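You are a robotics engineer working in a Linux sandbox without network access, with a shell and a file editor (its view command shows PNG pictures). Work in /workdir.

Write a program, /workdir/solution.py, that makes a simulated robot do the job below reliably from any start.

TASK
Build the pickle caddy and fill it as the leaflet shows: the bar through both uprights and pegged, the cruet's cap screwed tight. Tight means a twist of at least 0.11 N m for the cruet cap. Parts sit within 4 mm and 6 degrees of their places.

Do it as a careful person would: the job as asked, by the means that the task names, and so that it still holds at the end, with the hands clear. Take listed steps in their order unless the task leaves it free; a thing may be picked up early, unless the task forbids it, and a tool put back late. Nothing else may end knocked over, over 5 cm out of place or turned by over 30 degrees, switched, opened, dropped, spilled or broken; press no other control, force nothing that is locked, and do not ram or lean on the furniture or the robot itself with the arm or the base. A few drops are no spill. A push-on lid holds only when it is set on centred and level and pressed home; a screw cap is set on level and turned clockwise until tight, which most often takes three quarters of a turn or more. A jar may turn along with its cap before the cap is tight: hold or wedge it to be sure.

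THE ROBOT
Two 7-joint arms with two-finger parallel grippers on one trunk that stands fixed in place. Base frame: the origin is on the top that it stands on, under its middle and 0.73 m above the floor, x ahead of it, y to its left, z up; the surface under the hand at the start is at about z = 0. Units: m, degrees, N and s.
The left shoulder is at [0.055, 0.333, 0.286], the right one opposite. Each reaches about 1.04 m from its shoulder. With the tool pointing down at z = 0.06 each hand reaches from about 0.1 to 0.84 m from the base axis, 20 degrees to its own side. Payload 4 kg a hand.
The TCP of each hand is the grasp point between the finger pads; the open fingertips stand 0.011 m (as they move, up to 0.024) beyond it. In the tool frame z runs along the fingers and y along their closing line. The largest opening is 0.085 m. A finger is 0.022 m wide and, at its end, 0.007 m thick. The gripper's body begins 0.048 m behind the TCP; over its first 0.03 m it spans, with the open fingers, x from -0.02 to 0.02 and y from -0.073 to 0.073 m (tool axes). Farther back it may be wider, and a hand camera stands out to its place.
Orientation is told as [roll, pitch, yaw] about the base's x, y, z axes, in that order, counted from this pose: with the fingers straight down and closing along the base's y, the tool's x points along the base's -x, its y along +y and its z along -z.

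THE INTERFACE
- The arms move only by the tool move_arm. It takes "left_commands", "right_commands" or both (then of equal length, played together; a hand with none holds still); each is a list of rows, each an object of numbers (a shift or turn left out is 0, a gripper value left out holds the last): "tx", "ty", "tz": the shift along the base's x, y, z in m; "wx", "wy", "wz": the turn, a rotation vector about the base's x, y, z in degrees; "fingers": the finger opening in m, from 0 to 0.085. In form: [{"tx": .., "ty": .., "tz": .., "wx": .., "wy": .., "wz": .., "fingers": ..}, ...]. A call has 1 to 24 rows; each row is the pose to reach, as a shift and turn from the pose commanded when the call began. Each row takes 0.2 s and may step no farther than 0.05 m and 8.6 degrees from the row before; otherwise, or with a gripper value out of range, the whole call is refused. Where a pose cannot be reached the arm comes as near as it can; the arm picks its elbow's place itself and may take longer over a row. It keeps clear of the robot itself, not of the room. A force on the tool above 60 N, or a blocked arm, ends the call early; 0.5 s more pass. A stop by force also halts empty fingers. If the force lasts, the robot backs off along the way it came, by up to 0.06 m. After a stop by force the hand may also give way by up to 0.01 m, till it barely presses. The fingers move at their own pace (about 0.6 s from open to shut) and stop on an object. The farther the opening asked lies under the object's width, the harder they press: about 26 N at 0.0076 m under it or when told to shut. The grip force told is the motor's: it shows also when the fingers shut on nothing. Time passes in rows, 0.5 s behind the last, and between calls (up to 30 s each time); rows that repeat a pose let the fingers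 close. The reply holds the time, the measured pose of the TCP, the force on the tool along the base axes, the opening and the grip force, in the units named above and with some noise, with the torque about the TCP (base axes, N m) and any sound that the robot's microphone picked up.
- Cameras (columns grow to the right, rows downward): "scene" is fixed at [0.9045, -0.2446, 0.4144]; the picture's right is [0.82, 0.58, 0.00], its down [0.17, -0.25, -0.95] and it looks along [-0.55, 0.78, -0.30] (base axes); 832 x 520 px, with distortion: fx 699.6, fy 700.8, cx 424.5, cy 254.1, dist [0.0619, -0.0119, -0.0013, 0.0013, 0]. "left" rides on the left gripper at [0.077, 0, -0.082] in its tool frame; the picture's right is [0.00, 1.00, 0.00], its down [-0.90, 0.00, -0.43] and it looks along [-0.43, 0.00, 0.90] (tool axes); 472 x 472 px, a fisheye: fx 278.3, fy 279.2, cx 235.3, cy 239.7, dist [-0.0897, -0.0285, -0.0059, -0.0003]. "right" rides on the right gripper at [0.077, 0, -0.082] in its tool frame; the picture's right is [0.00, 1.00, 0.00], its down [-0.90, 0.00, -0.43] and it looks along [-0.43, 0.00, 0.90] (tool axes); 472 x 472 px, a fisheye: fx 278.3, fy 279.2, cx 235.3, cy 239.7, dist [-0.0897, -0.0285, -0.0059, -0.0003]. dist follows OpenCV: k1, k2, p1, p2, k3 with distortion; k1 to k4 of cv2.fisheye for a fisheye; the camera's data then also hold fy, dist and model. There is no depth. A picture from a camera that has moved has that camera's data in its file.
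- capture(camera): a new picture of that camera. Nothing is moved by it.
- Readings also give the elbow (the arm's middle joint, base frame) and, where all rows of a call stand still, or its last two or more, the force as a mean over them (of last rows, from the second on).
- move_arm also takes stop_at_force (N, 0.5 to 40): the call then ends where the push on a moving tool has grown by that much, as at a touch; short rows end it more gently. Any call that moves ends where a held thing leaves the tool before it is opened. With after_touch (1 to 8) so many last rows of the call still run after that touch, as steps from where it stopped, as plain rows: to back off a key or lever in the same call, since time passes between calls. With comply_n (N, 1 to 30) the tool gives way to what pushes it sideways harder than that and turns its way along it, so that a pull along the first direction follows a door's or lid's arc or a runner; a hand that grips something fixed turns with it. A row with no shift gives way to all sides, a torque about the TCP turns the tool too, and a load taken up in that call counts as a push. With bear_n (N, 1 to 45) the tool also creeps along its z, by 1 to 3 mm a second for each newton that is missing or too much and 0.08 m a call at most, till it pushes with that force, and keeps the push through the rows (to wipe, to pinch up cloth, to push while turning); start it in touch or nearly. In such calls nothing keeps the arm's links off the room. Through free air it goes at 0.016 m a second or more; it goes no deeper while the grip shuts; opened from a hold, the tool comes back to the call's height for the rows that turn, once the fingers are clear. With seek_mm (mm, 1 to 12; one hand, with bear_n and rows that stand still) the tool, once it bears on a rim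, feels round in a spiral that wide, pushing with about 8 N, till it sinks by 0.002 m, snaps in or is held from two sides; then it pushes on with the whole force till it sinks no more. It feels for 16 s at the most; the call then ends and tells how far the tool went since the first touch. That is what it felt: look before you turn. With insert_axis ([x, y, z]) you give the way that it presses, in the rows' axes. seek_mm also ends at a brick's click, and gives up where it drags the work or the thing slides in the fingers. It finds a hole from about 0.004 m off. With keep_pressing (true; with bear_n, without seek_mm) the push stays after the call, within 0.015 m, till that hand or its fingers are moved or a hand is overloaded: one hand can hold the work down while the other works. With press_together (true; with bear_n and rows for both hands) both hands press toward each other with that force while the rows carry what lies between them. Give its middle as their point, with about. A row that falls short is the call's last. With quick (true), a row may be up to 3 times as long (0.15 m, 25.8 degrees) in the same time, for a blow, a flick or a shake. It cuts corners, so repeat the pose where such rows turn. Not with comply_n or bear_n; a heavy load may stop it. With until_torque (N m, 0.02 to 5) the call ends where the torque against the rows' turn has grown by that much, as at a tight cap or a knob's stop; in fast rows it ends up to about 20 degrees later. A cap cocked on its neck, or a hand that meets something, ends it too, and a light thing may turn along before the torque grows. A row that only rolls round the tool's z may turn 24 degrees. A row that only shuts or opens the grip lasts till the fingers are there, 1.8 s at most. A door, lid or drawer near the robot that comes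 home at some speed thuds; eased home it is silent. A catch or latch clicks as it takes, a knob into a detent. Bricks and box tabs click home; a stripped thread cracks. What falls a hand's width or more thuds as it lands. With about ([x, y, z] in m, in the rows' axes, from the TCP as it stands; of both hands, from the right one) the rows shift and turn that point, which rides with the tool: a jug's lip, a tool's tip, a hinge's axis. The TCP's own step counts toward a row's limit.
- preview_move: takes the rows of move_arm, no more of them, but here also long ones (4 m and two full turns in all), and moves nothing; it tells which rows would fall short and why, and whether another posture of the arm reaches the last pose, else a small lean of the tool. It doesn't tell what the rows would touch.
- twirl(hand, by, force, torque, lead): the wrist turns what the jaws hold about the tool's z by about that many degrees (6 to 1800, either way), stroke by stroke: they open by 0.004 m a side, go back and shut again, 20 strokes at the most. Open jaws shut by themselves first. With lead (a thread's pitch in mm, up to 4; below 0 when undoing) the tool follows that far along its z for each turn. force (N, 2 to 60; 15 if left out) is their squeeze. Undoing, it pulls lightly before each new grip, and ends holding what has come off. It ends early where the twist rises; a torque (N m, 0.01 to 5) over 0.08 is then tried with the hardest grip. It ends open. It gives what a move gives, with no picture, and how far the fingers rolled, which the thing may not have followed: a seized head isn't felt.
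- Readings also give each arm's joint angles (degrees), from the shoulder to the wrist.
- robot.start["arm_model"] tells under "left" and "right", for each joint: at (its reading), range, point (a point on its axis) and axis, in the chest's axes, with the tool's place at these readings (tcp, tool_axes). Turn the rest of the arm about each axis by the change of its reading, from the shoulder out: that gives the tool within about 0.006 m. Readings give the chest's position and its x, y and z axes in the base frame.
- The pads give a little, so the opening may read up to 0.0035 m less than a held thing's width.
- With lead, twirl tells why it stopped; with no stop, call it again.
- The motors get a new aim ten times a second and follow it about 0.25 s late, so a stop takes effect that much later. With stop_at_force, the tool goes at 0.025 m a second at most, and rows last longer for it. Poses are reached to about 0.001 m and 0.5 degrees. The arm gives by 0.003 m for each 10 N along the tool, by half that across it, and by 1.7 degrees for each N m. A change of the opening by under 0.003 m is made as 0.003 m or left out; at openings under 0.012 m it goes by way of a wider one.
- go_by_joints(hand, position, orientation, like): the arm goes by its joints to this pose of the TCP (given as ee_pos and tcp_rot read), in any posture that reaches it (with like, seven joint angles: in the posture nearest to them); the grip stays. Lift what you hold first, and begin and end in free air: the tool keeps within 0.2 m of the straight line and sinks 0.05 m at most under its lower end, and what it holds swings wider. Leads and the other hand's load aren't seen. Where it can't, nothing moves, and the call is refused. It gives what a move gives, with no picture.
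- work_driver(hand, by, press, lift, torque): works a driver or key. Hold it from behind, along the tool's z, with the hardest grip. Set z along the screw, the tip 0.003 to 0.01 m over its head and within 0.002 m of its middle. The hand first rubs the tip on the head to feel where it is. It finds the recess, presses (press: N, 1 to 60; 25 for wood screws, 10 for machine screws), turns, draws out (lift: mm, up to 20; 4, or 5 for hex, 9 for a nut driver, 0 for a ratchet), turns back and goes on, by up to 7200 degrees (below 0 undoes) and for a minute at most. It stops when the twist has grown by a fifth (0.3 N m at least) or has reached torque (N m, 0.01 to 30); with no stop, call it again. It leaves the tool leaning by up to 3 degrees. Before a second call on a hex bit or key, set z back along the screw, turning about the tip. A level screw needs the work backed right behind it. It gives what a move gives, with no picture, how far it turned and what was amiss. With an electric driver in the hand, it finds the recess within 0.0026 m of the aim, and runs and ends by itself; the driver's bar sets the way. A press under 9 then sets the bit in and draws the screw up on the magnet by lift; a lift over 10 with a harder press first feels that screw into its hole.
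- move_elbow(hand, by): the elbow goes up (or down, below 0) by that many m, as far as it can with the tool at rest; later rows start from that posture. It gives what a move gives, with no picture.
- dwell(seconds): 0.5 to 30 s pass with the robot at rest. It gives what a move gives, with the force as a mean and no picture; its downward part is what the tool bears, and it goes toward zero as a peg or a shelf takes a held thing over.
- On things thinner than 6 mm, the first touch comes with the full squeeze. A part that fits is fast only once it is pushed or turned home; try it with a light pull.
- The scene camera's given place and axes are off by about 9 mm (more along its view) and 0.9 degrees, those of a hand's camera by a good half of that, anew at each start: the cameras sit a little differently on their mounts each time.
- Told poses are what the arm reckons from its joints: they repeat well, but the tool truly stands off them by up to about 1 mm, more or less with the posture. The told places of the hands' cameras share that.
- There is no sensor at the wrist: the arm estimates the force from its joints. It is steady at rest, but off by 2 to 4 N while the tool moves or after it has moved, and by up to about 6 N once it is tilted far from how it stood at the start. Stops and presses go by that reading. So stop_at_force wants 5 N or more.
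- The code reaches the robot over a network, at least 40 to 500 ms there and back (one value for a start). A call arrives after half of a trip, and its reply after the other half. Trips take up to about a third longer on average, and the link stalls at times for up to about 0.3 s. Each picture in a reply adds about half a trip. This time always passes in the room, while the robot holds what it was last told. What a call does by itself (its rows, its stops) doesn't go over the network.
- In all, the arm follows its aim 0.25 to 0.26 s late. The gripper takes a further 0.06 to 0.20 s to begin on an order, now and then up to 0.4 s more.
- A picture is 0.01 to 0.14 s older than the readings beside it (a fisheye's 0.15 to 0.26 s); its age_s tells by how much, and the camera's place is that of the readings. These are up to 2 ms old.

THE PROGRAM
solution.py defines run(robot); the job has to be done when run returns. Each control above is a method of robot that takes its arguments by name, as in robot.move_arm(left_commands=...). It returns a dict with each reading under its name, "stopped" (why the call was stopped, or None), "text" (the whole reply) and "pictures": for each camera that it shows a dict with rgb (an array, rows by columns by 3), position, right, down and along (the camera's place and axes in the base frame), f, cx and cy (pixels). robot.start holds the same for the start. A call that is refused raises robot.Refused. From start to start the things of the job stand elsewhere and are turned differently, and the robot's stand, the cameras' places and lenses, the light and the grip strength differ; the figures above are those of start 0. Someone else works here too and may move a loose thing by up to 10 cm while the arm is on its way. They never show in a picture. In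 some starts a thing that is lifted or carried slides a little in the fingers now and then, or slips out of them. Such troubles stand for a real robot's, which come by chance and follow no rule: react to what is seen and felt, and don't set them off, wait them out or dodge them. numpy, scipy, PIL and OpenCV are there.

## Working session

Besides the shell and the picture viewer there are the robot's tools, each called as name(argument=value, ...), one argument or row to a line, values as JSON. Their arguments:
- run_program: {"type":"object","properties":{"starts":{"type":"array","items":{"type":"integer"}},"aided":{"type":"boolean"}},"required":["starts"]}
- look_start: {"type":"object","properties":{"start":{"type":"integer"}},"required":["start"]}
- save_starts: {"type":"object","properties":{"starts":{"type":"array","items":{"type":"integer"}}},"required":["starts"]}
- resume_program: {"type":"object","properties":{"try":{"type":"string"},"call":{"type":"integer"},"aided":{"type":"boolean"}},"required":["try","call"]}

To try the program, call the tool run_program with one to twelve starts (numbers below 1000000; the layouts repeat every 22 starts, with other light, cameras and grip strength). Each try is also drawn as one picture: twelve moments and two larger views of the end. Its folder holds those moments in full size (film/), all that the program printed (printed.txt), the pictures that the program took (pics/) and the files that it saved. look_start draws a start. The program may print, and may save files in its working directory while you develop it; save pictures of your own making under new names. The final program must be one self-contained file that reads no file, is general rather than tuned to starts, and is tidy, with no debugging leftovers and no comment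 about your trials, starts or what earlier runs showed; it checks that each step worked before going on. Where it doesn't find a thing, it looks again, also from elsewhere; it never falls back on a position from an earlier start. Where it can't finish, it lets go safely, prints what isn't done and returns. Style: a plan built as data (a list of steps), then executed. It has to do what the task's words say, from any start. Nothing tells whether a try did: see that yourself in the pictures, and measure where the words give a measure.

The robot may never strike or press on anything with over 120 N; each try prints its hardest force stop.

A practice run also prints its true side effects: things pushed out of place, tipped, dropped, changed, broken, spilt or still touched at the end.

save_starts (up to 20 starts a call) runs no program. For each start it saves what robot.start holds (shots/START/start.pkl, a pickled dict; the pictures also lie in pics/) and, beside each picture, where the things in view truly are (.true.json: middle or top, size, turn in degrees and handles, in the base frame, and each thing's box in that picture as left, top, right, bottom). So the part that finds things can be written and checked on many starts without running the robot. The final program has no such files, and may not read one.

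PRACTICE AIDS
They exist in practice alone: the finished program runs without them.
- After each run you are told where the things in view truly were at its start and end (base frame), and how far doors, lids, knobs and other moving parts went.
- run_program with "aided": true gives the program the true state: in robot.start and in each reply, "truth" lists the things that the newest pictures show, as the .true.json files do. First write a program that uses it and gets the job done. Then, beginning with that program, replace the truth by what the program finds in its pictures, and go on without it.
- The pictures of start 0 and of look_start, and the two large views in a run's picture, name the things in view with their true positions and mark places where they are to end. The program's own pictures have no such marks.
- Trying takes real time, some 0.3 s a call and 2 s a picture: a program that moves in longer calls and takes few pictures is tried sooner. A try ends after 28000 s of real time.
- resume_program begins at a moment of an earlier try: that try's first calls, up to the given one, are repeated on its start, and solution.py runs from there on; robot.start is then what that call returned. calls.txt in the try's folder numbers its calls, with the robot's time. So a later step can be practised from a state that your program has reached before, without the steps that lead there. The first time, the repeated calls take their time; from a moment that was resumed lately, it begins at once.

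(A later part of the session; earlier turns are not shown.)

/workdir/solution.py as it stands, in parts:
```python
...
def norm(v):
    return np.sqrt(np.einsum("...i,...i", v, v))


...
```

run_program(
  starts=[412,413,414,415,416,417,418,419,420,421,422,423],
)

```text
start 412: the program ran to its end; ended at 1240 s after 674 calls; force stops 0; side effects: none; picture: runs/062_start412/film.png
truly, at the start (base frame, m): caddy base middle [0.391, 0.623, 0.024], turned 179.0 degrees; white pickle crock middle [0.363, 0.445, 0.038], turned 163.0 degrees; blue pickle crock middle [0.332, 0.833, 0.038], turned 89.0 degrees; soy cruet middle [0.497, 0.297, 0.049], turned -131.0 degrees; chilli shaker middle [0.462, 0.89, 0.052], turned -164.0 degrees; caddy upright middle [0.438, 0.445, 0.085], turned 89.0 degrees; locking peg middle [0.466, 0.354, 0.038], turned 89.0 degrees; caddy upright middle [0.447, 0.845, 0.085], turned 89.0 degrees; locking peg middle [0.479, 0.934, 0.038], turned 89.0 degrees; carrying bar middle [0.263, 0.649, 0.02], turned 89.0 degrees; white crock lid middle [0.402, 0.337, 0.025], turned 171.0 degrees; blue crock lid middle [0.236, 0.947, 0.025], turned -39.0 degrees; cruet cap middle [0.219, 0.377, 0.026], turned 110.0 degrees; teal t-shirt middle [0.328, -0.09, 0.022], its own corners (two of the hem, then the upper outer ends) [[0.379, -0.067, 0.003], [0.324, -0.096, 0.002], [0.296, -0.028, 0.001], [0.372, -0.205, 0.002]], the middle of its top edge [0.283, -0.125, 0.002], 22% lying open; black board middle [0.373, 0.647, 0.015], turned 89.0 degrees; pickle caddy leaflet middle [0.097, 0.628, 0.133], turned 91.0 degrees
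truly, at the end (base frame, m): caddy base middle [0.393, 0.622, 0.024], turned 178.0 degrees; white pickle crock middle [0.431, 0.657, 0.044], turned 166.0 degrees; blue pickle crock middle [0.358, 0.659, 0.044], turned 60.0 degrees; soy cruet middle [0.427, 0.585, 0.055], turned 63.0 degrees; chilli shaker middle [0.357, 0.588, 0.058], turned 157.0 degrees; caddy upright middle [0.482, 0.62, 0.091], turned -2.0 degrees; locking peg middle [0.49, 0.62, 0.154], turned 178.0 degrees; caddy upright middle [0.305, 0.625, 0.091], turned -2.0 degrees; locking peg middle [0.293, 0.626, 0.154], turned 178.0 degrees; carrying bar middle [0.391, 0.623, 0.142], turned 178.0 degrees; white crock lid middle [0.43, 0.657, 0.077], turned -153.0 degrees; blue crock lid middle [0.358, 0.659, 0.077], turned -58.0 degrees; cruet cap middle [0.427, 0.585, 0.094], turned -79.0 degrees; black board middle [0.373, 0.647, 0.015], turned 89.0 degrees; teal t-shirt middle [0.328, -0.09, 0.022], its own corners (two of the hem, then the upper outer ends) [[0.379, -0.067, 0.003], [0.324, -0.096, 0.002], [0.296, -0.028, 0.001], [0.372, -0.205, 0.002]], the middle of its top edge [0.283, -0.125, 0.002], 22% lying open; folded yellow t-shirt middle [0.385, -0.395, 0.031], turned 91.0 degrees
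the caddy is built and filled

start 413: the program ran to its end; ended at 936 s after 664 calls; force stops 0; side effects: none; picture: runs/062_start413/film.png
truly, at the start (base frame, m): caddy base middle [0.421, 0.609, 0.024], turned -111.0 degrees; white pickle crock middle [0.543, 0.427, 0.032], turned -115.0 degrees; blue pickle crock middle [0.512, 0.855, 0.038], turned 3.0 degrees; soy cruet middle [0.464, 0.233, 0.023], turned 0.0 degrees; chilli shaker middle [0.305, 0.872, 0.052], turned -175.0 degrees; caddy upright middle [0.44, 0.45, 0.085], turned 90.0 degrees; locking peg middle [0.47, 0.36, 0.038], turned 90.0 degrees; caddy upright middle [0.44, 0.85, 0.085], turned 90.0 degrees; locking peg middle [0.47, 0.94, 0.038], turned 90.0 degrees; carrying bar middle [0.26, 0.65, 0.02], turned 90.0 degrees; white crock lid middle [0.336, 0.268, 0.019], turned -175.0 degrees; blue crock lid middle [0.195, 0.935, 0.016], turned 143.0 degrees; cruet cap middle [0.178, 0.366, 0.014], turned -30.0 degrees; teal t-shirt middle [0.328, -0.09, 0.022], its own corners (two of the hem, then the upper outer ends) [[0.379, -0.067, 0.003], [0.324, -0.096, 0.002], [0.296, -0.028, 0.001], [0.372, -0.205, 0.002]], the middle of its top edge [0.283, -0.125, 0.002], 22% lying open; black board middle [0.37, 0.65, 0.015], turned 90.0 degrees; pickle caddy leaflet middle [0.094, 0.66, 0.133], turned 91.0 degrees
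truly, at the end (base frame, m): caddy base middle [0.423, 0.61, 0.024], turned -111.0 degrees; white pickle crock middle [0.404, 0.656, 0.044], turned -94.0 degrees; blue pickle crock middle [0.377, 0.589, 0.044], turned -92.0 degrees; soy cruet middle [0.469, 0.63, 0.055], turned -105.0 degrees; chilli shaker middle [0.445, 0.563, 0.058], turned 133.0 degrees; caddy upright middle [0.391, 0.527, 0.091], turned 69.0 degrees; locking peg middle [0.388, 0.518, 0.154], turned 69.0 degrees; caddy upright middle [0.454, 0.692, 0.091], turned 69.0 degrees; locking peg middle [0.457, 0.702, 0.154], turned 70.0 degrees; carrying bar middle [0.423, 0.61, 0.142], turned 69.0 degrees; white crock lid middle [0.403, 0.656, 0.077], turned -104.0 degrees; blue crock lid middle [0.377, 0.589, 0.077], turned 100.0 degrees; cruet cap middle [0.469, 0.63, 0.094], turned -164.0 degrees; black board middle [0.37, 0.65, 0.015], turned 90.0 degrees; teal t-shirt middle [0.328, -0.09, 0.022], its own corners (two of the hem, then the upper outer ends) [[0.379, -0.067, 0.003], [0.324, -0.096, 0.002], [0.296, -0.028, 0.001], [0.372, -0.205, 0.002]], the middle of its top edge [0.283, -0.125, 0.002], 22% lying open; folded yellow t-shirt middle [0.385, -0.395, 0.031], turned 91.0 degrees
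the caddy is built and filled

start 414: the program ran to its end; ended at 964 s after 583 calls; force stops 0; side effects: none; picture: runs/062_start414/film.png
truly, at the start (base frame, m): caddy base middle [0.408, 0.648, 0.024], turned 94.0 degrees; white pickle crock middle [0.277, 0.479, 0.038], turned 89.0 degrees; blue pickle crock middle [0.27, 0.886, 0.038], turned -127.0 degrees; soy cruet middle [0.244, 0.377, 0.049], turned -3.0 degrees; chilli shaker middle [0.261, 0.811, 0.052], turned 0.0 degrees; caddy upright middle [0.392, 0.462, 0.085], turned 89.0 degrees; locking peg middle [0.42, 0.372, 0.038], turned 89.0 degrees; caddy upright middle [0.398, 0.862, 0.085], turned 89.0 degrees; locking peg middle [0.43, 0.952, 0.038], turned 89.0 degrees; carrying bar middle [0.215, 0.665, 0.02], turned 89.0 degrees; white crock lid middle [0.353, 0.285, 0.02], turned -45.0 degrees; blue crock lid middle [0.195, 0.973, 0.025], turned -178.0 degrees; cruet cap middle [0.155, 0.358, 0.02], turned -38.0 degrees; pickle caddy leaflet middle [0.05, 0.698, 0.133], turned 89.0 degrees; teal t-shirt middle [0.278, -0.09, 0.022], its own corners (two of the hem, then the upper outer ends) [[0.329, -0.067, 0.003], [0.274, -0.096, 0.002], [0.246, -0.028, 0.001], [0.322, -0.205, 0.002]], the middle of its top edge [0.233, -0.125, 0.002], 22% lying open; hand mill leaflet middle [-0.177, 0.87, 0.133], turned 90.0 degrees
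truly, at the end (base frame, m): caddy base middle [0.407, 0.649, 0.024], turned 94.0 degrees; white pickle crock middle [0.445, 0.617, 0.044], turned 85.0 degrees; blue pickle crock middle [0.44, 0.688, 0.044], turned -109.0 degrees; soy cruet middle [0.373, 0.61, 0.055], turned -20.0 degrees; chilli shaker middle [0.369, 0.684, 0.058], turned -25.0 degrees; caddy upright middle [0.413, 0.561, 0.091], turned 94.0 degrees; locking peg middle [0.415, 0.552, 0.153], turned 94.0 degrees; caddy upright middle [0.401, 0.737, 0.091], turned 94.0 degrees; locking peg middle [0.401, 0.749, 0.154], turned 94.0 degrees; carrying bar middle [0.407, 0.65, 0.142], turned 94.0 degrees; white crock lid middle [0.445, 0.617, 0.077], turned 8.0 degrees; blue crock lid middle [0.44, 0.689, 0.077], turned 179.0 degrees; cruet cap middle [0.373, 0.61, 0.094], turned -168.0 degrees; black board middle [0.325, 0.663, 0.015], turned 89.0 degrees; folded yellow t-shirt middle [0.335, -0.395, 0.031], turned 91.0 degrees; teal t-shirt middle [0.278, -0.09, 0.022], its own corners (two of the hem, then the upper outer ends) [[0.329, -0.067, 0.003], [0.274, -0.096, 0.002], [0.246, -0.028, 0.001], [0.322, -0.205, 0.002]], the middle of its top edge [0.233, -0.125, 0.002], 22% lying open
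the caddy is built and filled

start 415: the program ran to its end; ended at 992 s after 638 calls; force stops 0; side effects: none; picture: runs/062_start415/film.png
truly, at the start (base frame, m): caddy base middle [0.405, 0.65, 0.024], turned 90.0 degrees; white pickle crock middle [0.529, 0.615, 0.038], turned -20.0 degrees; blue pickle crock middle [0.346, 1.032, 0.032], turned 69.0 degrees; soy cruet middle [0.417, 0.22, 0.023], turned 174.0 degrees; chilli shaker middle [0.379, 0.908, 0.052], turned -45.0 degrees; caddy upright middle [0.453, 0.45, 0.085], turned 90.0 degrees; locking peg middle [0.483, 0.359, 0.038], turned 90.0 degrees; caddy upright middle [0.457, 0.85, 0.085], turned 90.0 degrees; locking peg middle [0.487, 0.939, 0.038], turned 90.0 degrees; carrying bar middle [0.257, 0.602, 0.02], turned -100.0 degrees; white crock lid middle [0.344, 0.33, 0.025], turned -32.0 degrees; blue crock lid middle [0.254, 0.942, 0.025], turned 164.0 degrees; cruet cap middle [0.235, 0.339, 0.026], turned 94.0 degrees; teal t-shirt middle [0.328, -0.09, 0.022], its own corners (two of the hem, then the upper outer ends) [[0.379, -0.067, 0.003], [0.324, -0.096, 0.002], [0.296, -0.028, 0.001], [0.372, -0.205, 0.002]], the middle of its top edge [0.283, -0.125, 0.002], 22% lying open; pickle caddy leaflet middle [0.092, 0.622, 0.133], turned 91.0 degrees; black board middle [0.385, 0.65, 0.015], turned 90.0 degrees
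truly, at the end (base frame, m): caddy base middle [0.404, 0.651, 0.024], turned 89.0 degrees; white pickle crock middle [0.439, 0.615, 0.044], turned -28.0 degrees; blue pickle crock middle [0.44, 0.688, 0.044], turned 53.0 degrees; soy cruet middle [0.367, 0.615, 0.055], turned 78.0 degrees; chilli shaker middle [0.369, 0.688, 0.058], turned -64.0 degrees; caddy upright middle [0.403, 0.562, 0.091], turned 89.0 degrees; locking peg middle [0.404, 0.553, 0.154], turned 90.0 degrees; caddy upright middle [0.405, 0.74, 0.091], turned 89.0 degrees; locking peg middle [0.405, 0.75, 0.154], turned 89.0 degrees; carrying bar middle [0.404, 0.651, 0.142], turned -90.0 degrees; white crock lid middle [0.44, 0.616, 0.077], turned 9.0 degrees; blue crock lid middle [0.441, 0.688, 0.077], turned 149.0 degrees; cruet cap middle [0.367, 0.615, 0.094], turned -114.0 degrees; black board middle [0.385, 0.65, 0.015], turned 90.0 degrees; teal t-shirt middle [0.328, -0.09, 0.022], its own corners (two of the hem, then the upper outer ends) [[0.379, -0.067, 0.003], [0.324, -0.096, 0.002], [0.296, -0.028, 0.001], [0.372, -0.205, 0.002]], the middle of its top edge [0.283, -0.125, 0.002], 22% lying open; folded yellow t-shirt middle [0.385, -0.395, 0.031], turned 91.0 degrees
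the caddy is built and filled

start 416: the program ran to its end; ended at 929 s after 660 calls; force stops 0; side effects: none; picture: runs/062_start416/film.png
truly, at the start (base frame, m): caddy base middle [0.39, 0.65, 0.024], turned 90.0 degrees; white pickle crock middle [0.515, 0.585, 0.038], turned -105.0 degrees; blue pickle crock middle [0.452, 1.022, 0.035], turned -66.0 degrees; soy cruet middle [0.36, 0.328, 0.049], turned -22.0 degrees; chilli shaker middle [0.42, 0.899, 0.052], turned -35.0 degrees; caddy upright middle [0.44, 0.45, 0.085], turned 90.0 degrees; locking peg middle [0.47, 0.36, 0.038], turned 90.0 degrees; caddy upright middle [0.44, 0.85, 0.085], turned 90.0 degrees; locking peg middle [0.47, 0.94, 0.038], turned 90.0 degrees; carrying bar middle [0.266, 0.605, 0.02], turned -86.0 degrees; white crock lid middle [0.495, 0.273, 0.02], turned 0.0 degrees; blue crock lid middle [0.226, 0.939, 0.025], turned 133.0 degrees; cruet cap middle [0.178, 0.372, 0.014], turned 101.0 degrees; pickle caddy leaflet middle [0.089, 0.632, 0.133], turned 92.0 degrees; teal t-shirt middle [0.328, -0.09, 0.022], its own corners (two of the hem, then the upper outer ends) [[0.379, -0.067, 0.003], [0.324, -0.096, 0.002], [0.296, -0.028, 0.001], [0.372, -0.205, 0.002]], the middle of its top edge [0.283, -0.125, 0.002], 22% lying open; black board middle [0.37, 0.65, 0.015], turned 90.0 degrees
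truly, at the end (base frame, m): caddy base middle [0.388, 0.652, 0.024], turned 89.0 degrees; white pickle crock middle [0.423, 0.616, 0.044], turned -86.0 degrees; blue pickle crock middle [0.424, 0.688, 0.044], turned -51.0 degrees; soy cruet middle [0.352, 0.616, 0.055], turned 159.0 degrees; chilli shaker middle [0.353, 0.688, 0.058], turned -38.0 degrees; caddy upright middle [0.387, 0.563, 0.091], turned 89.0 degrees; locking peg middle [0.387, 0.553, 0.154], turned 89.0 degrees; caddy upright middle [0.389, 0.739, 0.091], turned 89.0 degrees; locking peg middle [0.39, 0.751, 0.154], turned 90.0 degrees; carrying bar middle [0.388, 0.652, 0.142], turned -91.0 degrees; white crock lid middle [0.422, 0.617, 0.077], turned 41.0 degrees; blue crock lid middle [0.425, 0.687, 0.077], turned 104.0 degrees; cruet cap middle [0.352, 0.616, 0.094], turned -157.0 degrees; black board middle [0.37, 0.65, 0.015], turned 90.0 degrees; teal t-shirt middle [0.328, -0.09, 0.022], its own corners (two of the hem, then the upper outer ends) [[0.379, -0.067, 0.003], [0.324, -0.096, 0.002], [0.296, -0.028, 0.001], [0.372, -0.205, 0.002]], the middle of its top edge [0.283, -0.125, 0.002], 22% lying open; folded yellow t-shirt middle [0.385, -0.395, 0.031], turned 91.0 degrees
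the caddy is built and filled

start 417: the program ran to its end; ended at 876 s after 588 calls; force stops 0; side effects: none; picture: runs/062_start417/film.png
truly, at the start (base frame, m): caddy base middle [0.39, 0.55, 0.024], turned 90.0 degrees; white pickle crock middle [0.347, 0.347, 0.038], turned 28.0 degrees; blue pickle crock middle [0.541, 0.803, 0.033], turned 151.0 degrees; soy cruet middle [0.474, 0.167, 0.037], turned -154.0 degrees; chilli shaker middle [0.512, 0.894, 0.052], turned -69.0 degrees; caddy upright middle [0.44, 0.35, 0.085], turned 90.0 degrees; locking peg middle [0.47, 0.26, 0.038], turned 90.0 degrees; caddy upright middle [0.44, 0.75, 0.085], turned 90.0 degrees; locking peg middle [0.47, 0.84, 0.038], turned 90.0 degrees; carrying bar middle [0.26, 0.55, 0.02], turned 90.0 degrees; white crock lid middle [0.378, 0.244, 0.025], turned -59.0 degrees; blue crock lid middle [0.288, 0.779, 0.025], turned 32.0 degrees; cruet cap middle [0.225, 0.281, 0.026], turned -48.0 degrees; pickle caddy leaflet middle [0.091, 0.643, 0.133], turned 88.0 degrees; teal t-shirt middle [0.328, -0.19, 0.022], its own corners (two of the hem, then the upper outer ends) [[0.379, -0.167, 0.003], [0.324, -0.196, 0.002], [0.296, -0.128, 0.001], [0.372, -0.305, 0.002]], the middle of its top edge [0.283, -0.225, 0.002], 22% lying open; hand mill leaflet middle [-0.127, 0.77, 0.133], turned 90.0 degrees
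truly, at the end (base frame, m): caddy base middle [0.39, 0.551, 0.024], turned 90.0 degrees; white pickle crock middle [0.425, 0.515, 0.044], turned 49.0 degrees; blue pickle crock middle [0.425, 0.588, 0.044], turned -152.0 degrees; soy cruet middle [0.353, 0.515, 0.055], turned 117.0 degrees; chilli shaker middle [0.354, 0.588, 0.058], turned -85.0 degrees; caddy upright middle [0.389, 0.463, 0.091], turned 90.0 degrees; locking peg middle [0.389, 0.453, 0.154], turned 89.0 degrees; caddy upright middle [0.391, 0.64, 0.091], turned 90.0 degrees; locking peg middle [0.391, 0.651, 0.154], turned 89.0 degrees; carrying bar middle [0.39, 0.552, 0.142], turned 89.0 degrees; white crock lid middle [0.425, 0.515, 0.077], turned -15.0 degrees; blue crock lid middle [0.425, 0.588, 0.077], turned 44.0 degrees; cruet cap middle [0.353, 0.515, 0.094], turned -113.0 degrees; black board middle [0.37, 0.55, 0.015], turned 90.0 degrees; teal t-shirt middle [0.328, -0.19, 0.022], its own corners (two of the hem, then the upper outer ends) [[0.379, -0.167, 0.003], [0.324, -0.196, 0.002], [0.296, -0.128, 0.001], [0.372, -0.305, 0.002]], the middle of its top edge [0.283, -0.225, 0.002], 22% lying open; pickle caddy leaflet middle [0.091, 0.643, 0.133], turned 88.0 degrees
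the caddy is built and filled

start 418: the program ran to its end; ended at 1162 s after 685 calls; force stops 0; side effects: none; picture: runs/062_start418/film.png
truly, at the start (base frame, m): caddy base middle [0.35, 0.693, 0.024], turned 86.0 degrees; white pickle crock middle [0.337, 0.479, 0.038], turned -11.0 degrees; blue pickle crock middle [0.362, 0.98, 0.038], turned 179.0 degrees; soy cruet middle [0.479, 0.212, 0.023], turned -10.0 degrees; chilli shaker middle [0.514, 0.738, 0.052], turned 63.0 degrees; caddy upright middle [0.44, 0.45, 0.085], turned 90.0 degrees; locking peg middle [0.47, 0.36, 0.038], turned 90.0 degrees; caddy upright middle [0.44, 0.85, 0.085], turned 90.0 degrees; locking peg middle [0.47, 0.94, 0.038], turned 90.0 degrees; carrying bar middle [0.228, 0.587, 0.02], turned 95.0 degrees; white crock lid middle [0.285, 0.317, 0.025], turned 106.0 degrees; blue crock lid middle [0.274, 0.875, 0.025], turned 106.0 degrees; cruet cap middle [0.249, 0.386, 0.026], turned 41.0 degrees; pickle caddy leaflet middle [0.089, 0.653, 0.133], turned 91.0 degrees; teal t-shirt middle [0.328, -0.09, 0.022], its own corners (two of the hem, then the upper outer ends) [[0.379, -0.067, 0.003], [0.324, -0.096, 0.002], [0.296, -0.028, 0.001], [0.372, -0.205, 0.002]], the middle of its top edge [0.283, -0.125, 0.002], 22% lying open; black board middle [0.37, 0.65, 0.015], turned 90.0 degrees
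truly, at the end (base frame, m): caddy base middle [0.348, 0.695, 0.024], turned 86.0 degrees; white pickle crock middle [0.381, 0.658, 0.044], turned 18.0 degrees; blue pickle crock middle [0.386, 0.729, 0.044], turned 136.0 degrees; soy cruet middle [0.311, 0.662, 0.055], turned -91.0 degrees; chilli shaker middle [0.314, 0.733, 0.058], turned 60.0 degrees; caddy upright middle [0.343, 0.607, 0.091], turned 86.0 degrees; locking peg middle [0.342, 0.598, 0.154], turned 86.0 degrees; caddy upright middle [0.354, 0.783, 0.091], turned 86.0 degrees; locking peg middle [0.355, 0.795, 0.154], turned 87.0 degrees; carrying bar middle [0.349, 0.696, 0.142], turned 86.0 degrees; white crock lid middle [0.381, 0.658, 0.077], turned 153.0 degrees; blue crock lid middle [0.386, 0.728, 0.077], turned 86.0 degrees; cruet cap middle [0.311, 0.662, 0.094], turned -172.0 degrees; black board middle [0.37, 0.65, 0.015], turned 90.0 degrees; teal t-shirt middle [0.328, -0.09, 0.022], its own corners (two of the hem, then the upper outer ends) [[0.379, -0.067, 0.003], [0.324, -0.096, 0.002], [0.296, -0.028, 0.001], [0.372, -0.205, 0.002]], the middle of its top edge [0.283, -0.125, 0.002], 22% lying open; folded yellow t-shirt middle [0.385, -0.395, 0.031], turned 91.0 degrees
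bar: the bar slipped out of the fingers
the caddy is built and filled

start 419: the program ran to its end; ended at 955 s after 640 calls; force stops 0; side effects: none; picture: runs/062_start419/film.png
truly, at the start (base frame, m): caddy base middle [0.361, 0.687, 0.024], turned 80.0 degrees; white pickle crock middle [0.312, 0.487, 0.038], turned 96.0 degrees; blue pickle crock middle [0.309, 0.855, 0.038], turned 66.0 degrees; soy cruet middle [0.316, 0.275, 0.023], turned 179.0 degrees; chilli shaker middle [0.224, 1.123, 0.017], turned -2.0 degrees; caddy upright middle [0.406, 0.501, 0.085], turned 90.0 degrees; locking peg middle [0.436, 0.411, 0.038], turned 90.0 degrees; caddy upright middle [0.405, 0.901, 0.085], turned 90.0 degrees; locking peg middle [0.434, 0.991, 0.038], turned 90.0 degrees; carrying bar middle [0.225, 0.7, 0.02], turned 90.0 degrees; white crock lid middle [0.43, 0.332, 0.022], turned 49.0 degrees; blue crock lid middle [0.232, 0.976, 0.025], turned 117.0 degrees; cruet cap middle [0.207, 0.512, 0.026], turned 81.0 degrees; pickle caddy leaflet middle [0.059, 0.643, 0.133], turned 92.0 degrees; teal t-shirt middle [0.278, -0.04, 0.022], its own corners (two of the hem, then the upper outer ends) [[0.329, -0.017, 0.003], [0.274, -0.046, 0.002], [0.246, 0.022, 0.001], [0.322, -0.155, 0.002]], the middle of its top edge [0.233, -0.075, 0.002], 22% lying open; lunch jar leaflet middle [-0.177, 0.48, 0.133], turned 90.0 degrees
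truly, at the end (base frame, m): caddy base middle [0.362, 0.689, 0.024], turned 80.0 degrees; white pickle crock middle [0.39, 0.648, 0.044], turned 109.0 degrees; blue pickle crock middle [0.403, 0.719, 0.044], turned 42.0 degrees; soy cruet middle [0.319, 0.66, 0.055], turned 92.0 degrees; chilli shaker middle [0.333, 0.732, 0.058], turned 77.0 degrees; caddy upright middle [0.346, 0.602, 0.091], turned 80.0 degrees; locking peg middle [0.344, 0.593, 0.154], turned 80.0 degrees; caddy upright middle [0.377, 0.776, 0.091], turned 80.0 degrees; locking peg middle [0.379, 0.787, 0.154], turned 80.0 degrees; carrying bar middle [0.361, 0.69, 0.142], turned 80.0 degrees; white crock lid middle [0.391, 0.648, 0.077], turned 122.0 degrees; blue crock lid middle [0.403, 0.719, 0.077], turned 61.0 degrees; cruet cap middle [0.319, 0.66, 0.094], turned 1.0 degrees; black board middle [0.335, 0.7, 0.015], turned 90.0 degrees; folded yellow t-shirt middle [0.335, -0.345, 0.031], turned 91.0 degrees; folded yellow t-shirt middle [0.325, -0.349, 0.01], turned 89.0 degrees
the caddy is built and filled

start 420: the program ran to its end; ended at 843 s after 596 calls; force stops 0; side effects: none; picture: runs/062_start420/film.png
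truly, at the start (base frame, m): caddy base middle [0.381, 0.657, 0.024], turned 95.0 degrees; white pickle crock middle [0.239, 0.504, 0.038], turned 91.0 degrees; blue pickle crock middle [0.276, 0.832, 0.038], turned -172.0 degrees; soy cruet middle [0.266, 0.4, 0.049], turned 88.0 degrees; chilli shaker middle [0.411, 0.902, 0.052], turned -34.0 degrees; caddy upright middle [0.354, 0.492, 0.085], turned 91.0 degrees; locking peg middle [0.386, 0.402, 0.038], turned 91.0 degrees; caddy upright middle [0.345, 0.892, 0.085], turned 91.0 degrees; locking peg middle [0.372, 0.982, 0.038], turned 91.0 degrees; carrying bar middle [0.169, 0.687, 0.02], turned 91.0 degrees; white crock lid middle [0.385, 0.321, 0.021], turned 113.0 degrees; blue crock lid middle [0.099, 1.003, 0.019], turned -22.0 degrees; cruet cap middle [0.167, 0.476, 0.026], turned -95.0 degrees; pickle caddy leaflet middle [-0.005, 0.694, 0.133], turned 91.0 degrees; black board middle [0.279, 0.69, 0.015], turned 91.0 degrees; teal t-shirt middle [0.228, -0.04, 0.022], its own corners (two of the hem, then the upper outer ends) [[0.279, -0.017, 0.003], [0.224, -0.046, 0.002], [0.196, 0.022, 0.001], [0.272, -0.155, 0.002]], the middle of its top edge [0.183, -0.075, 0.002], 22% lying open
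truly, at the end (base frame, m): caddy base middle [0.381, 0.659, 0.024], turned 95.0 degrees; white pickle crock middle [0.42, 0.627, 0.044], turned 82.0 degrees; blue pickle crock middle [0.413, 0.698, 0.044], turned -152.0 degrees; soy cruet middle [0.347, 0.619, 0.055], turned 63.0 degrees; chilli shaker middle [0.342, 0.693, 0.058], turned -34.0 degrees; caddy upright middle [0.389, 0.571, 0.091], turned 95.0 degrees; locking peg middle [0.39, 0.561, 0.154], turned 95.0 degrees; caddy upright middle [0.374, 0.747, 0.091], turned 95.0 degrees; locking peg middle [0.372, 0.758, 0.154], turned 95.0 degrees; carrying bar middle [0.381, 0.66, 0.142], turned 95.0 degrees; white crock lid middle [0.42, 0.626, 0.077], turned -156.0 degrees; blue crock lid middle [0.412, 0.698, 0.077], turned -23.0 degrees; cruet cap middle [0.347, 0.619, 0.094], turned 131.0 degrees; black board middle [0.279, 0.69, 0.015], turned 91.0 degrees; folded yellow t-shirt middle [0.285, -0.345, 0.031], turned 91.0 degrees; folded yellow t-shirt middle [0.275, -0.349, 0.01], turned 89.0 degrees
the caddy is built and filled

start 421: the program ran to its end; ended at 1528 s after 794 calls; force stops 0; side effects: none; picture: runs/062_start421/film.png
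truly, at the start (base frame, m): caddy base middle [0.358, 0.597, 0.024], turned 3.0 degrees; white pickle crock middle [0.483, 0.415, 0.035], turned -168.0 degrees; blue pickle crock middle [0.275, 0.785, 0.038], turned 90.0 degrees; soy cruet middle [0.368, 0.216, 0.037], turned 124.0 degrees; chilli shaker middle [0.299, 0.719, 0.052], turned 33.0 degrees; caddy upright middle [0.39, 0.4, 0.085], turned 90.0 degrees; locking peg middle [0.42, 0.31, 0.038], turned 90.0 degrees; caddy upright middle [0.39, 0.8, 0.085], turned 90.0 degrees; locking peg middle [0.42, 0.89, 0.038], turned 90.0 degrees; carrying bar middle [0.21, 0.6, 0.02], turned 90.0 degrees; white crock lid middle [0.233, 0.274, 0.025], turned 94.0 degrees; blue crock lid middle [0.195, 0.84, 0.025], turned 79.0 degrees; cruet cap middle [0.152, 0.353, 0.014], turned 93.0 degrees; pickle caddy leaflet middle [0.045, 0.675, 0.133], turned 90.0 degrees; black board middle [0.32, 0.6, 0.015], turned 90.0 degrees; teal t-shirt middle [0.278, -0.14, 0.022], its own corners (two of the hem, then the upper outer ends) [[0.329, -0.117, 0.003], [0.274, -0.146, 0.002], [0.246, -0.078, 0.001], [0.322, -0.255, 0.002]], the middle of its top edge [0.233, -0.175, 0.002], 22% lying open
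truly, at the end (base frame, m): caddy base middle [0.36, 0.599, 0.024], turned 3.0 degrees; white pickle crock middle [0.326, 0.562, 0.044], turned -128.0 degrees; blue pickle crock middle [0.398, 0.566, 0.044], turned -10.0 degrees; soy cruet middle [0.321, 0.633, 0.055], turned 45.0 degrees; chilli shaker middle [0.395, 0.637, 0.058], turned -7.0 degrees; caddy upright middle [0.271, 0.594, 0.091], turned 3.0 degrees; locking peg middle [0.261, 0.594, 0.154], turned -176.0 degrees; caddy upright middle [0.447, 0.603, 0.091], turned 3.0 degrees; locking peg middle [0.458, 0.605, 0.154], turned -177.0 degrees; carrying bar middle [0.36, 0.599, 0.142], turned -177.0 degrees; white crock lid middle [0.326, 0.562, 0.077], turned 140.0 degrees; blue crock lid middle [0.398, 0.565, 0.077], turned 43.0 degrees; cruet cap middle [0.321, 0.633, 0.094], turned -15.0 degrees; black board middle [0.32, 0.6, 0.015], turned 90.0 degrees; teal t-shirt middle [0.278, -0.14, 0.022], its own corners (two of the hem, then the upper outer ends) [[0.329, -0.117, 0.003], [0.274, -0.146, 0.002], [0.246, -0.078, 0.001], [0.322, -0.255, 0.002]], the middle of its top edge [0.233, -0.175, 0.002], 22% lying open; folded yellow t-shirt middle [0.335, -0.445, 0.031], turned 91.0 degrees
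white lid: the white lid slipped out of the fingers
peg 1: the peg 1 slipped out of the fingers
peg 2: the peg 2 slipped out of the fingers
peg 2: the peg 2 slipped out of the fingers
the caddy is built and filled

start 422: the program ran to its end; ended at 1176 s after 697 calls; force stops 0; side effects: none; picture: runs/062_start422/film.png
truly, at the start (base frame, m): caddy base middle [0.466, 0.584, 0.024], turned 99.0 degrees; white pickle crock middle [0.325, 0.465, 0.038], turned 90.0 degrees; blue pickle crock middle [0.31, 0.873, 0.038], turned 101.0 degrees; soy cruet middle [0.352, 0.265, 0.037], turned 88.0 degrees; chilli shaker middle [0.304, 0.942, 0.052], turned 21.0 degrees; caddy upright middle [0.44, 0.45, 0.085], turned 90.0 degrees; locking peg middle [0.47, 0.36, 0.038], turned 90.0 degrees; caddy upright middle [0.44, 0.85, 0.085], turned 90.0 degrees; locking peg middle [0.47, 0.94, 0.038], turned 90.0 degrees; carrying bar middle [0.26, 0.65, 0.02], turned 90.0 degrees; white crock lid middle [0.311, 0.341, 0.025], turned 8.0 degrees; blue crock lid middle [0.196, 0.964, 0.019], turned -42.0 degrees; cruet cap middle [0.205, 0.335, 0.02], turned 98.0 degrees; pickle caddy leaflet middle [0.104, 0.661, 0.133], turned 91.0 degrees; teal t-shirt middle [0.328, -0.09, 0.022], its own corners (two of the hem, then the upper outer ends) [[0.379, -0.067, 0.003], [0.324, -0.096, 0.002], [0.296, -0.028, 0.001], [0.372, -0.205, 0.002]], the middle of its top edge [0.283, -0.125, 0.002], 22% lying open; black board middle [0.37, 0.65, 0.015], turned 90.0 degrees
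truly, at the end (base frame, m): caddy base middle [0.466, 0.585, 0.024], turned 98.0 degrees; white pickle crock middle [0.506, 0.555, 0.044], turned 87.0 degrees; blue pickle crock middle [0.495, 0.626, 0.044], turned 85.0 degrees; soy cruet middle [0.436, 0.543, 0.055], turned -74.0 degrees; chilli shaker middle [0.426, 0.616, 0.058], turned -27.0 degrees; caddy upright middle [0.479, 0.497, 0.091], turned 99.0 degrees; locking peg middle [0.481, 0.488, 0.154], turned 98.0 degrees; caddy upright middle [0.453, 0.672, 0.091], turned 98.0 degrees; locking peg middle [0.451, 0.683, 0.154], turned 100.0 degrees; carrying bar middle [0.466, 0.585, 0.142], turned 99.0 degrees; white crock lid middle [0.505, 0.555, 0.077], turned -4.0 degrees; blue crock lid middle [0.496, 0.626, 0.077], turned -50.0 degrees; cruet cap middle [0.436, 0.543, 0.094], turned -7.0 degrees; black board middle [0.37, 0.65, 0.015], turned 90.0 degrees; teal t-shirt middle [0.328, -0.09, 0.022], its own corners (two of the hem, then the upper outer ends) [[0.379, -0.067, 0.003], [0.324, -0.096, 0.002], [0.296, -0.028, 0.001], [0.372, -0.205, 0.002]], the middle of its top edge [0.283, -0.125, 0.002], 22% lying open; folded yellow t-shirt middle [0.385, -0.395, 0.031], turned 91.0 degrees
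the caddy is built and filled

start 423: the program ran to its end; ended at 973 s after 700 calls; force stops 0; side effects: none; picture: runs/062_start423/film.png
truly, at the start (base frame, m): caddy base middle [0.43, 0.686, 0.024], turned 87.0 degrees; white pickle crock middle [0.541, 0.471, 0.033], turned -96.0 degrees; blue pickle crock middle [0.379, 1.023, 0.034], turned 104.0 degrees; soy cruet middle [0.346, 0.266, 0.037], turned -144.0 degrees; chilli shaker middle [0.351, 0.913, 0.052], turned -130.0 degrees; caddy upright middle [0.44, 0.45, 0.085], turned 90.0 degrees; locking peg middle [0.47, 0.36, 0.038], turned 90.0 degrees; caddy upright middle [0.44, 0.85, 0.085], turned 90.0 degrees; locking peg middle [0.47, 0.94, 0.038], turned 90.0 degrees; carrying bar middle [0.246, 0.674, 0.02], turned 104.0 degrees; white crock lid middle [0.26, 0.313, 0.025], turned -88.0 degrees; blue crock lid middle [0.266, 0.892, 0.025], turned -61.0 degrees; cruet cap middle [0.236, 0.428, 0.026], turned -158.0 degrees; pickle caddy leaflet middle [0.091, 0.626, 0.133], turned 91.0 degrees; teal t-shirt middle [0.328, -0.09, 0.022], its own corners (two of the hem, then the upper outer ends) [[0.379, -0.067, 0.003], [0.324, -0.096, 0.002], [0.296, -0.028, 0.001], [0.372, -0.205, 0.002]], the middle of its top edge [0.283, -0.125, 0.002], 22% lying open; black board middle [0.37, 0.65, 0.015], turned 90.0 degrees
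truly, at the end (base frame, m): caddy base middle [0.43, 0.687, 0.024], turned 86.0 degrees; white pickle crock middle [0.463, 0.65, 0.044], turned -66.0 degrees; blue pickle crock middle [0.468, 0.721, 0.044], turned 142.0 degrees; soy cruet middle [0.391, 0.653, 0.055], turned -43.0 degrees; chilli shaker middle [0.397, 0.726, 0.058], turned -144.0 degrees; caddy upright middle [0.424, 0.598, 0.091], turned 86.0 degrees; locking peg middle [0.423, 0.59, 0.154], turned 87.0 degrees; caddy upright middle [0.435, 0.774, 0.091], turned 86.0 degrees; locking peg middle [0.437, 0.786, 0.154], turned 86.0 degrees; carrying bar middle [0.43, 0.688, 0.142], turned 86.0 degrees; white crock lid middle [0.463, 0.649, 0.077], turned -23.0 degrees; blue crock lid middle [0.469, 0.722, 0.077], turned -64.0 degrees; cruet cap middle [0.391, 0.653, 0.094], turned -55.0 degrees; black board middle [0.37, 0.65, 0.015], turned 90.0 degrees; teal t-shirt middle [0.328, -0.09, 0.022], its own corners (two of the hem, then the upper outer ends) [[0.379, -0.067, 0.003], [0.324, -0.096, 0.002], [0.296, -0.028, 0.001], [0.372, -0.205, 0.002]], the middle of its top edge [0.283, -0.125, 0.002], 22% lying open; folded yellow t-shirt middle [0.385, -0.395, 0.031], turned 91.0 degrees
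the caddy is built and filled
```

```bash
cd /workdir && md5sum solution.py dev/solution_062.py && cat dev/t61.py && ls runs/062_start421 && cat dev/t33.py | head -40
```

```text
1f74d0729a51a47f4df877035268553f  solution.py
1f74d0729a51a47f4df877035268553f  dev/solution_062.py
import numpy as np
# base(x,y,yaw); white, blue, cruet, shaker, up, peg, up, peg, bar, wlid, blid, cap : x,y,z(,yaw)
D={
120:[(391,644,91),(427,608,44),(425,682,44),(355,607,55),(355,680,58),(393,555,91,91),(392,546,154,91),(389,734,91,91),(389,744,154,91),(391,645,142,91),(427,608,77),(426,681,77),(355,607,94)],
121:[(340,651,88),(374,614,44),(377,686,44),(302,616,55),(306,688,58),(337,563,91,88),(337,552,154,88),(342,739,91,88),(343,749,154,88),(340,651,142,88),(374,614,77),(376,686,77),(302,616,94)],
122:[(453,704,-104),(428,747,44),(411,678,44),(497,729,55),(480,661,58),(432,618,91,76),(431,608,154,76),(475,790,91,76),(478,800,154,76),(454,704,142,76),(428,748,77),(411,679,77),(497,729,94)],
123:[(406,594,-75),(364,620,44),(382,550,44),(432,637,55),(451,569,58),(429,508,91,105),(431,499,154,105),(384,680,91,105),(381,690,154,104),(406,594,142,105),(363,620,77),(383,550,77),(432,637,94)],
124:[(418,689,7),(386,650,44),(457,659,44),(377,721,55),(450,730,58),(330,679,91,7),(320,678,154,-173),(506,700,91,7),(516,702,154,8),(418,690,142,-173),(386,650,77),(458,658,77),(377,721,94)],
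125:[(389,651,90),(425,616,44),(425,687,44),(352,615,55),(355,688,58),(389,562,91,90),(390,552,154,90),(390,740,91,90),(389,750,154,90),(389,651,142,90),(424,617,77),(424,687,77),(352,615,94)],
126:[(395,623,178),(432,657,44),(360,658,44),(430,586,55),(358,588,58),(483,620,91,-2),(492,620,154,178),(306,625,91,-2),(295,625,154,-2),(393,623,142,178),(433,657,77),(359,658,77),(430,586,94)],
127:[(423,611,-111),(404,658,44),(378,590,44),(470,631,55),(445,565,58),(392,528,91,69),(389,519,154,69),(455,694,91,69),(459,704,154,70),(424,612,142,69),(403,658,77),(378,590,77),(470,631,94)],
128:[(407,649,94),(444,615,44),(440,688,44),(374,611,55),(368,683,58),(413,560,91,94),(414,550,154,94),(401,737,91,94),(400,747,154,94),(407,648,142,94),(445,615,77),(439,688,77),(374,611,94)],
129:[(405,651,89),(440,615,44),(440,688,44),(368,614,55),(370,687,58),(404,562,91,90),(404,551,154,90),(406,739,91,90),(406,749,154,90),(405,650,142,-90),(440,614,77),(440,687,77),(368,614,94)],
130:[(389,651,90),(424,615,44),(424,687,44),(352,615,55),(354,687,58),(388,562,91,90),(388,552,154,90),(389,740,91,90),(390,750,154,89),(389,651,142,-91),(424,615,77),(424,687,77),(352,615,94)],
131:[(389,550,90),(425,515,44),(425,587,44),(352,515,55),(355,587,58),(389,462,91,89),(389,453,154,90),(390,640,91,90),(389,650,154,89),(389,551,142,90),(425,515,77),(424,587,77),(352,515,94)]}
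N='white blue cruet shaker up peg up peg bar wlid blid cap'.split()
P=[(-36,-35,44),(36,-35,44),(-36,36,55),(36,36,58),(88,0,91),(100,0,154),(88,0,91),(100,0,154),(0,0,142),(-36,-35,77),(36,-35,77),(-36,36,94)]
for s,d in D.items():
    bx,by,a=d[0]; c,sn=np.cos(np.radians(a)),np.sin(np.radians(a)); out=[];ang=[]
    for n,p,t in zip(N,P,d[1:]):
        x,y=t[0]-bx,t[1]-by; u,v=c*x+sn*y,-sn*x+c*y
        if n in('up','peg'): u=abs(u)
        out.append((np.linalg.norm(np.subtract((u,v,t[2]),p)),n))
        if len(t)>3: ang.append(abs((t[3]-a+90)%180-90))
    print(s,'worst %.1f mm (%s)'%max(out),'worst yaw',max(ang))
calls.txt
film
film.png
pics
printed.txt
solution.py
import re,sys,glob,numpy as np
for d in sorted(glob.glob('/workdir/runs/%s*'%sys.argv[1])):
    rel=[];tw=[]
    try: L=open(d+'/log.txt').read().split('\n')
    except Exception: continue
    for l in L:
        m=re.match(r'TURN_CAP twist (\S+) angle (\d+) \[(.*)\]',l)
        if m:
            ts=sorted(eval('['+m.group(3)+']'),key=lambda t:t[1])
            if len(ts)==2: rel.append(ts[0][0]-ts[1][0]); tw.append(float(m.group(1)))
    if not rel: continue
    import pickle
    f=open(d+'/calls.pkl','rb'); last=None
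    while True:
        try: n,k,r=pickle.load(f)
        except Exception: break
        if n=='capture' and not isinstance(r,str):
            T={x['name']:x for x in r.get('truth') or []}
            if 'soy cruet' in T and 'cruet cap' in T: last=T['soy cruet']['yaw']-T['cruet cap']['yaw']
    u=np.degrees(np.unwrap(np.radians(rel+[last]))); u-=u[0]
    print(d[-7:],' '.join('%.0f'%x for x in u[7:]),'| twists',tw[7:])
```

View /workdir/runs/062_start421/film.png

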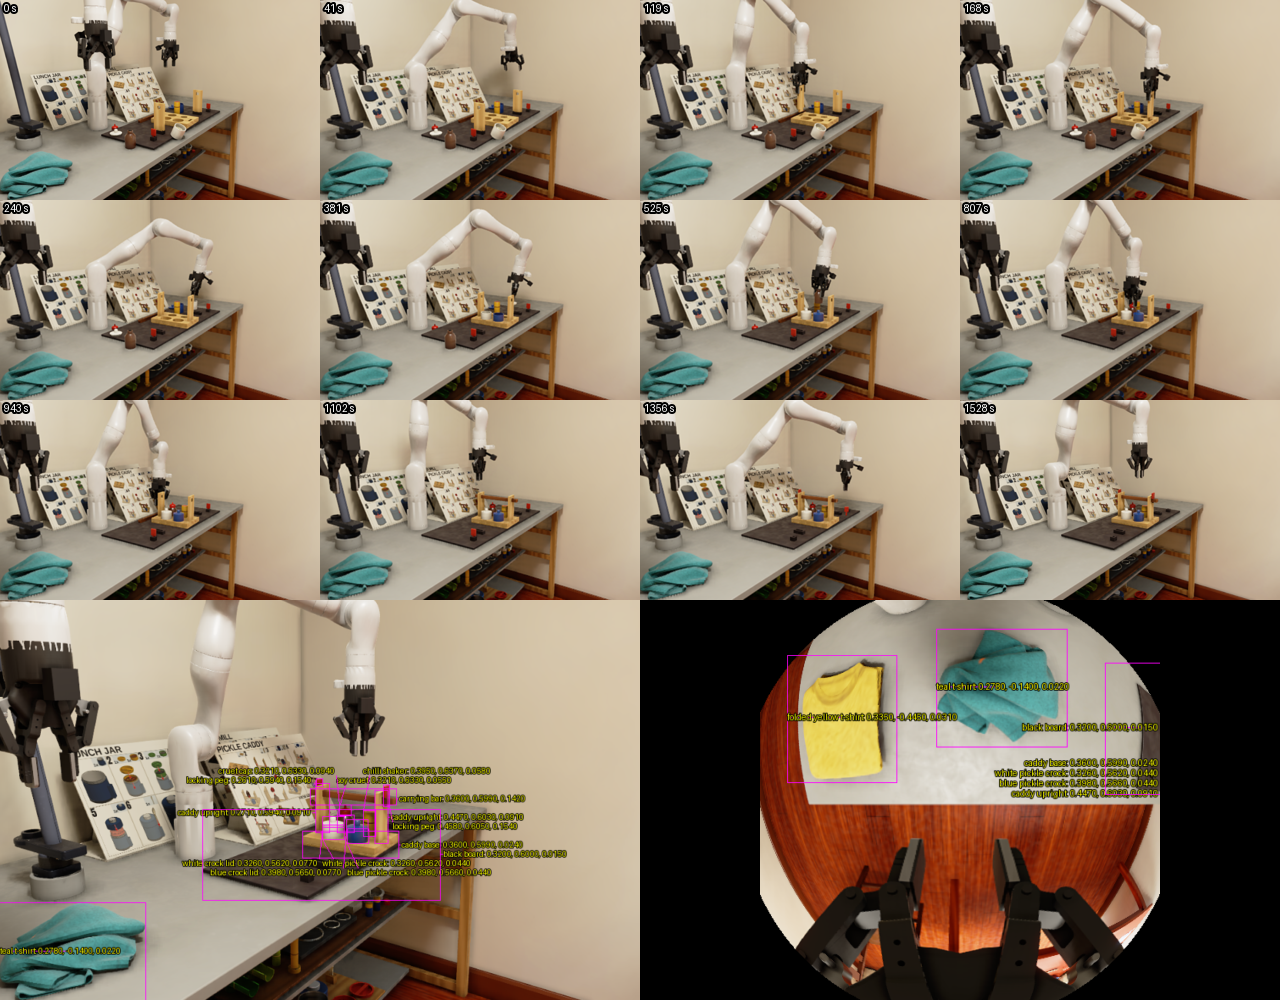

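```bash
cd /workdir && cat > dev/t83.py <<'E'
import numpy as np
D={
412:[(393,622,178),(431,657,44),(358,659,44),(427,585,55),(357,588,58),(482,620,91,-2),(490,620,154,178),(305,625,91,-2),(293,626,154,178),(391,623,142,178),(430,657,77),(358,659,77),(427,585,94)],
413:[(423,610,-111),(404,656,44),(377,589,44),(469,630,55),(445,563,58),(391,527,91,69),(388,518,154,69),(454,692,91,69),(457,702,154,70),(423,610,142,69),(403,656,77),(377,589,77),(469,630,94)],
414:[(407,649,94),(445,617,44),(440,688,44),(373,610,55),(369,684,58),(413,561,91,94),(415,552,153,94),(401,737,91,94),(401,749,154,94),(407,650,142,94),(445,617,77),(440,689,77),(373,610,94)],
415:[(404,651,89),(439,615,44),(440,688,44),(367,615,55),(369,688,58),(403,562,91,89),(404,553,154,90),(405,740,91,89),(405,750,154,89),(404,651,142,-90),(440,616,77),(441,688,77),(367,615,94)],
416:[(388,652,89),(423,616,44),(424,688,44),(352,616,55),(353,688,58),(387,563,91,89),(387,553,154,89),(389,739,91,89),(390,751,154,90),(388,652,142,-91),(422,617,77),(425,687,77),(352,616,94)],
417:[(390,551,90),(425,515,44),(425,588,44),(353,515,55),(354,588,58),(389,463,91,90),(389,453,154,89),(391,640,91,90),(391,651,154,89),(390,552,142,89),(425,515,77),(425,588,77),(353,515,94)],
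418:[(348,695,86),(381,658,44),(386,729,44),(311,662,55),(314,733,58),(343,607,91,86),(342,598,154,86),(354,783,91,86),(355,795,154,87),(349,696,142,86),(381,658,77),(386,728,77),(311,662,94)],
419:[(362,689,80),(390,648,44),(403,719,44),(319,660,55),(333,732,58),(346,602,91,80),(344,593,154,80),(377,776,91,80),(379,787,154,80),(361,690,142,80),(391,648,77),(403,719,77),(319,660,94)],
420:[(381,659,95),(420,627,44),(413,698,44),(347,619,55),(342,693,58),(389,571,91,95),(390,561,154,95),(374,747,91,95),(372,758,154,95),(381,660,142,95),(420,626,77),(412,698,77),(347,619,94)],
421:[(360,599,3),(326,562,44),(398,566,44),(321,633,55),(395,637,58),(271,594,91,3),(261,594,154,-176),(447,603,91,3),(458,605,154,-177),(360,599,142,-177),(326,562,77),(398,565,77),(321,633,94)],
422:[(466,585,98),(506,555,44),(495,626,44),(436,543,55),(426,616,58),(479,497,91,99),(481,488,154,98),(453,672,91,98),(451,683,154,100),(466,585,142,99),(505,555,77),(496,626,77),(436,543,94)],
423:[(430,687,86),(463,650,44),(468,721,44),(391,653,55),(397,726,58),(424,598,91,86),(423,590,154,87),(435,774,91,86),(437,786,154,86),(430,688,142,86),(463,649,77),(469,722,77),(391,653,94)]}
N='white blue cruet shaker up peg up peg bar wlid blid cap'.split()
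P=[(-36,-35,44),(36,-35,44),(-36,36,55),(36,36,58),(88.5,0,91),(98.8,0,154),(88.5,0,91),(98.8,0,154),(0,0,142),(-36,-35,77),(36,-35,77),(-36,36,94)]
for s,d in D.items():
    bx,by,a=d[0]; c,sn=np.cos(np.radians(a)),np.sin(np.radians(a)); out=[];ang=[]
    for n,p,t in zip(N,P,d[1:]):
        x,y=t[0]-bx,t[1]-by; u,v=c*x+sn*y,-sn*x+c*y
        if n in('up','peg'): u=abs(u)
        out.append((np.linalg.norm(np.subtract((u,v,t[2]),p)),n))
        if len(t)>3: ang.append(abs((t[3]-a+90)%180-90))
    print(s,'worst %.1f mm (%s)'%max(out),'worst yaw',max(ang))
E
python3 dev/t83.py; for d in runs/062_start4*; do echo "$d: $(tr '\n' ';' < $d/printed.txt)"; done; head -5 runs/062_start421/calls.txt; grep -n "TIGHT\b\|AMPLE\|WEDGES" solution.py
```

```text
412 worst 2.3 mm (peg) worst yaw 0
413 worst 1.4 mm (peg) worst yaw 1
414 worst 2.2 mm (peg) worst yaw 0
415 worst 2.3 mm (wlid) worst yaw 1
416 worst 1.6 mm (wlid) worst yaw 1
417 worst 1.6 mm (peg) worst yaw 1
418 worst 1.8 mm (peg) worst yaw 1
419 worst 1.5 mm (peg) worst yaw 0
420 worst 1.6 mm (cruet) worst yaw 0
421 worst 1.5 mm (up) worst yaw 1
422 worst 1.5 mm (peg) worst yaw 2
423 worst 2.2 mm (blid) worst yaw 1
runs/062_start412: the caddy is built and filled;
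runs/062_start413: the caddy is built and filled;
runs/062_start414: the caddy is built and filled;
runs/062_start415: the caddy is built and filled;
runs/062_start416: the caddy is built and filled;
runs/062_start417: the caddy is built and filled;
runs/062_start418: bar: the bar slipped out of the fingers;the caddy is built and filled;
runs/062_start419: the caddy is built and filled;
runs/062_start420: the caddy is built and filled;
runs/062_start421: white lid: the white lid slipped out of the fingers;peg 1: the peg 1 slipped out of the fingers;peg 2: the peg 2 slipped out of the fingers;peg 2: the peg 2 slipped out of the fingers;the caddy is built and filled;
runs/062_start422: the caddy is built and filled;
runs/062_start423: the caddy is built and filled;
1 2.9 s move_arm
2 4.1 s move_arm
3 6.0 s move_arm
4 7.6 s dwell
5 8.1 s capture
2128:TIGHT, AMPLE = 0.11, 0.14  # N m; the reading of the twist is noisy, so the strokes aim for more than is asked
2130:WEDGES = np.radians([8, 8, 8, 8, 12, 12, 12, 12])
2145:    costs = [max(cost_of(tool), cost_of(wedged(worker, tool, WEDGES.max()))) for tool in tools]
2234:    for wedge in WEDGES:
2237:        if sum(twist >= AMPLE for twist in twists) == 3:
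2242:    if max(twists) < TIGHT:
```

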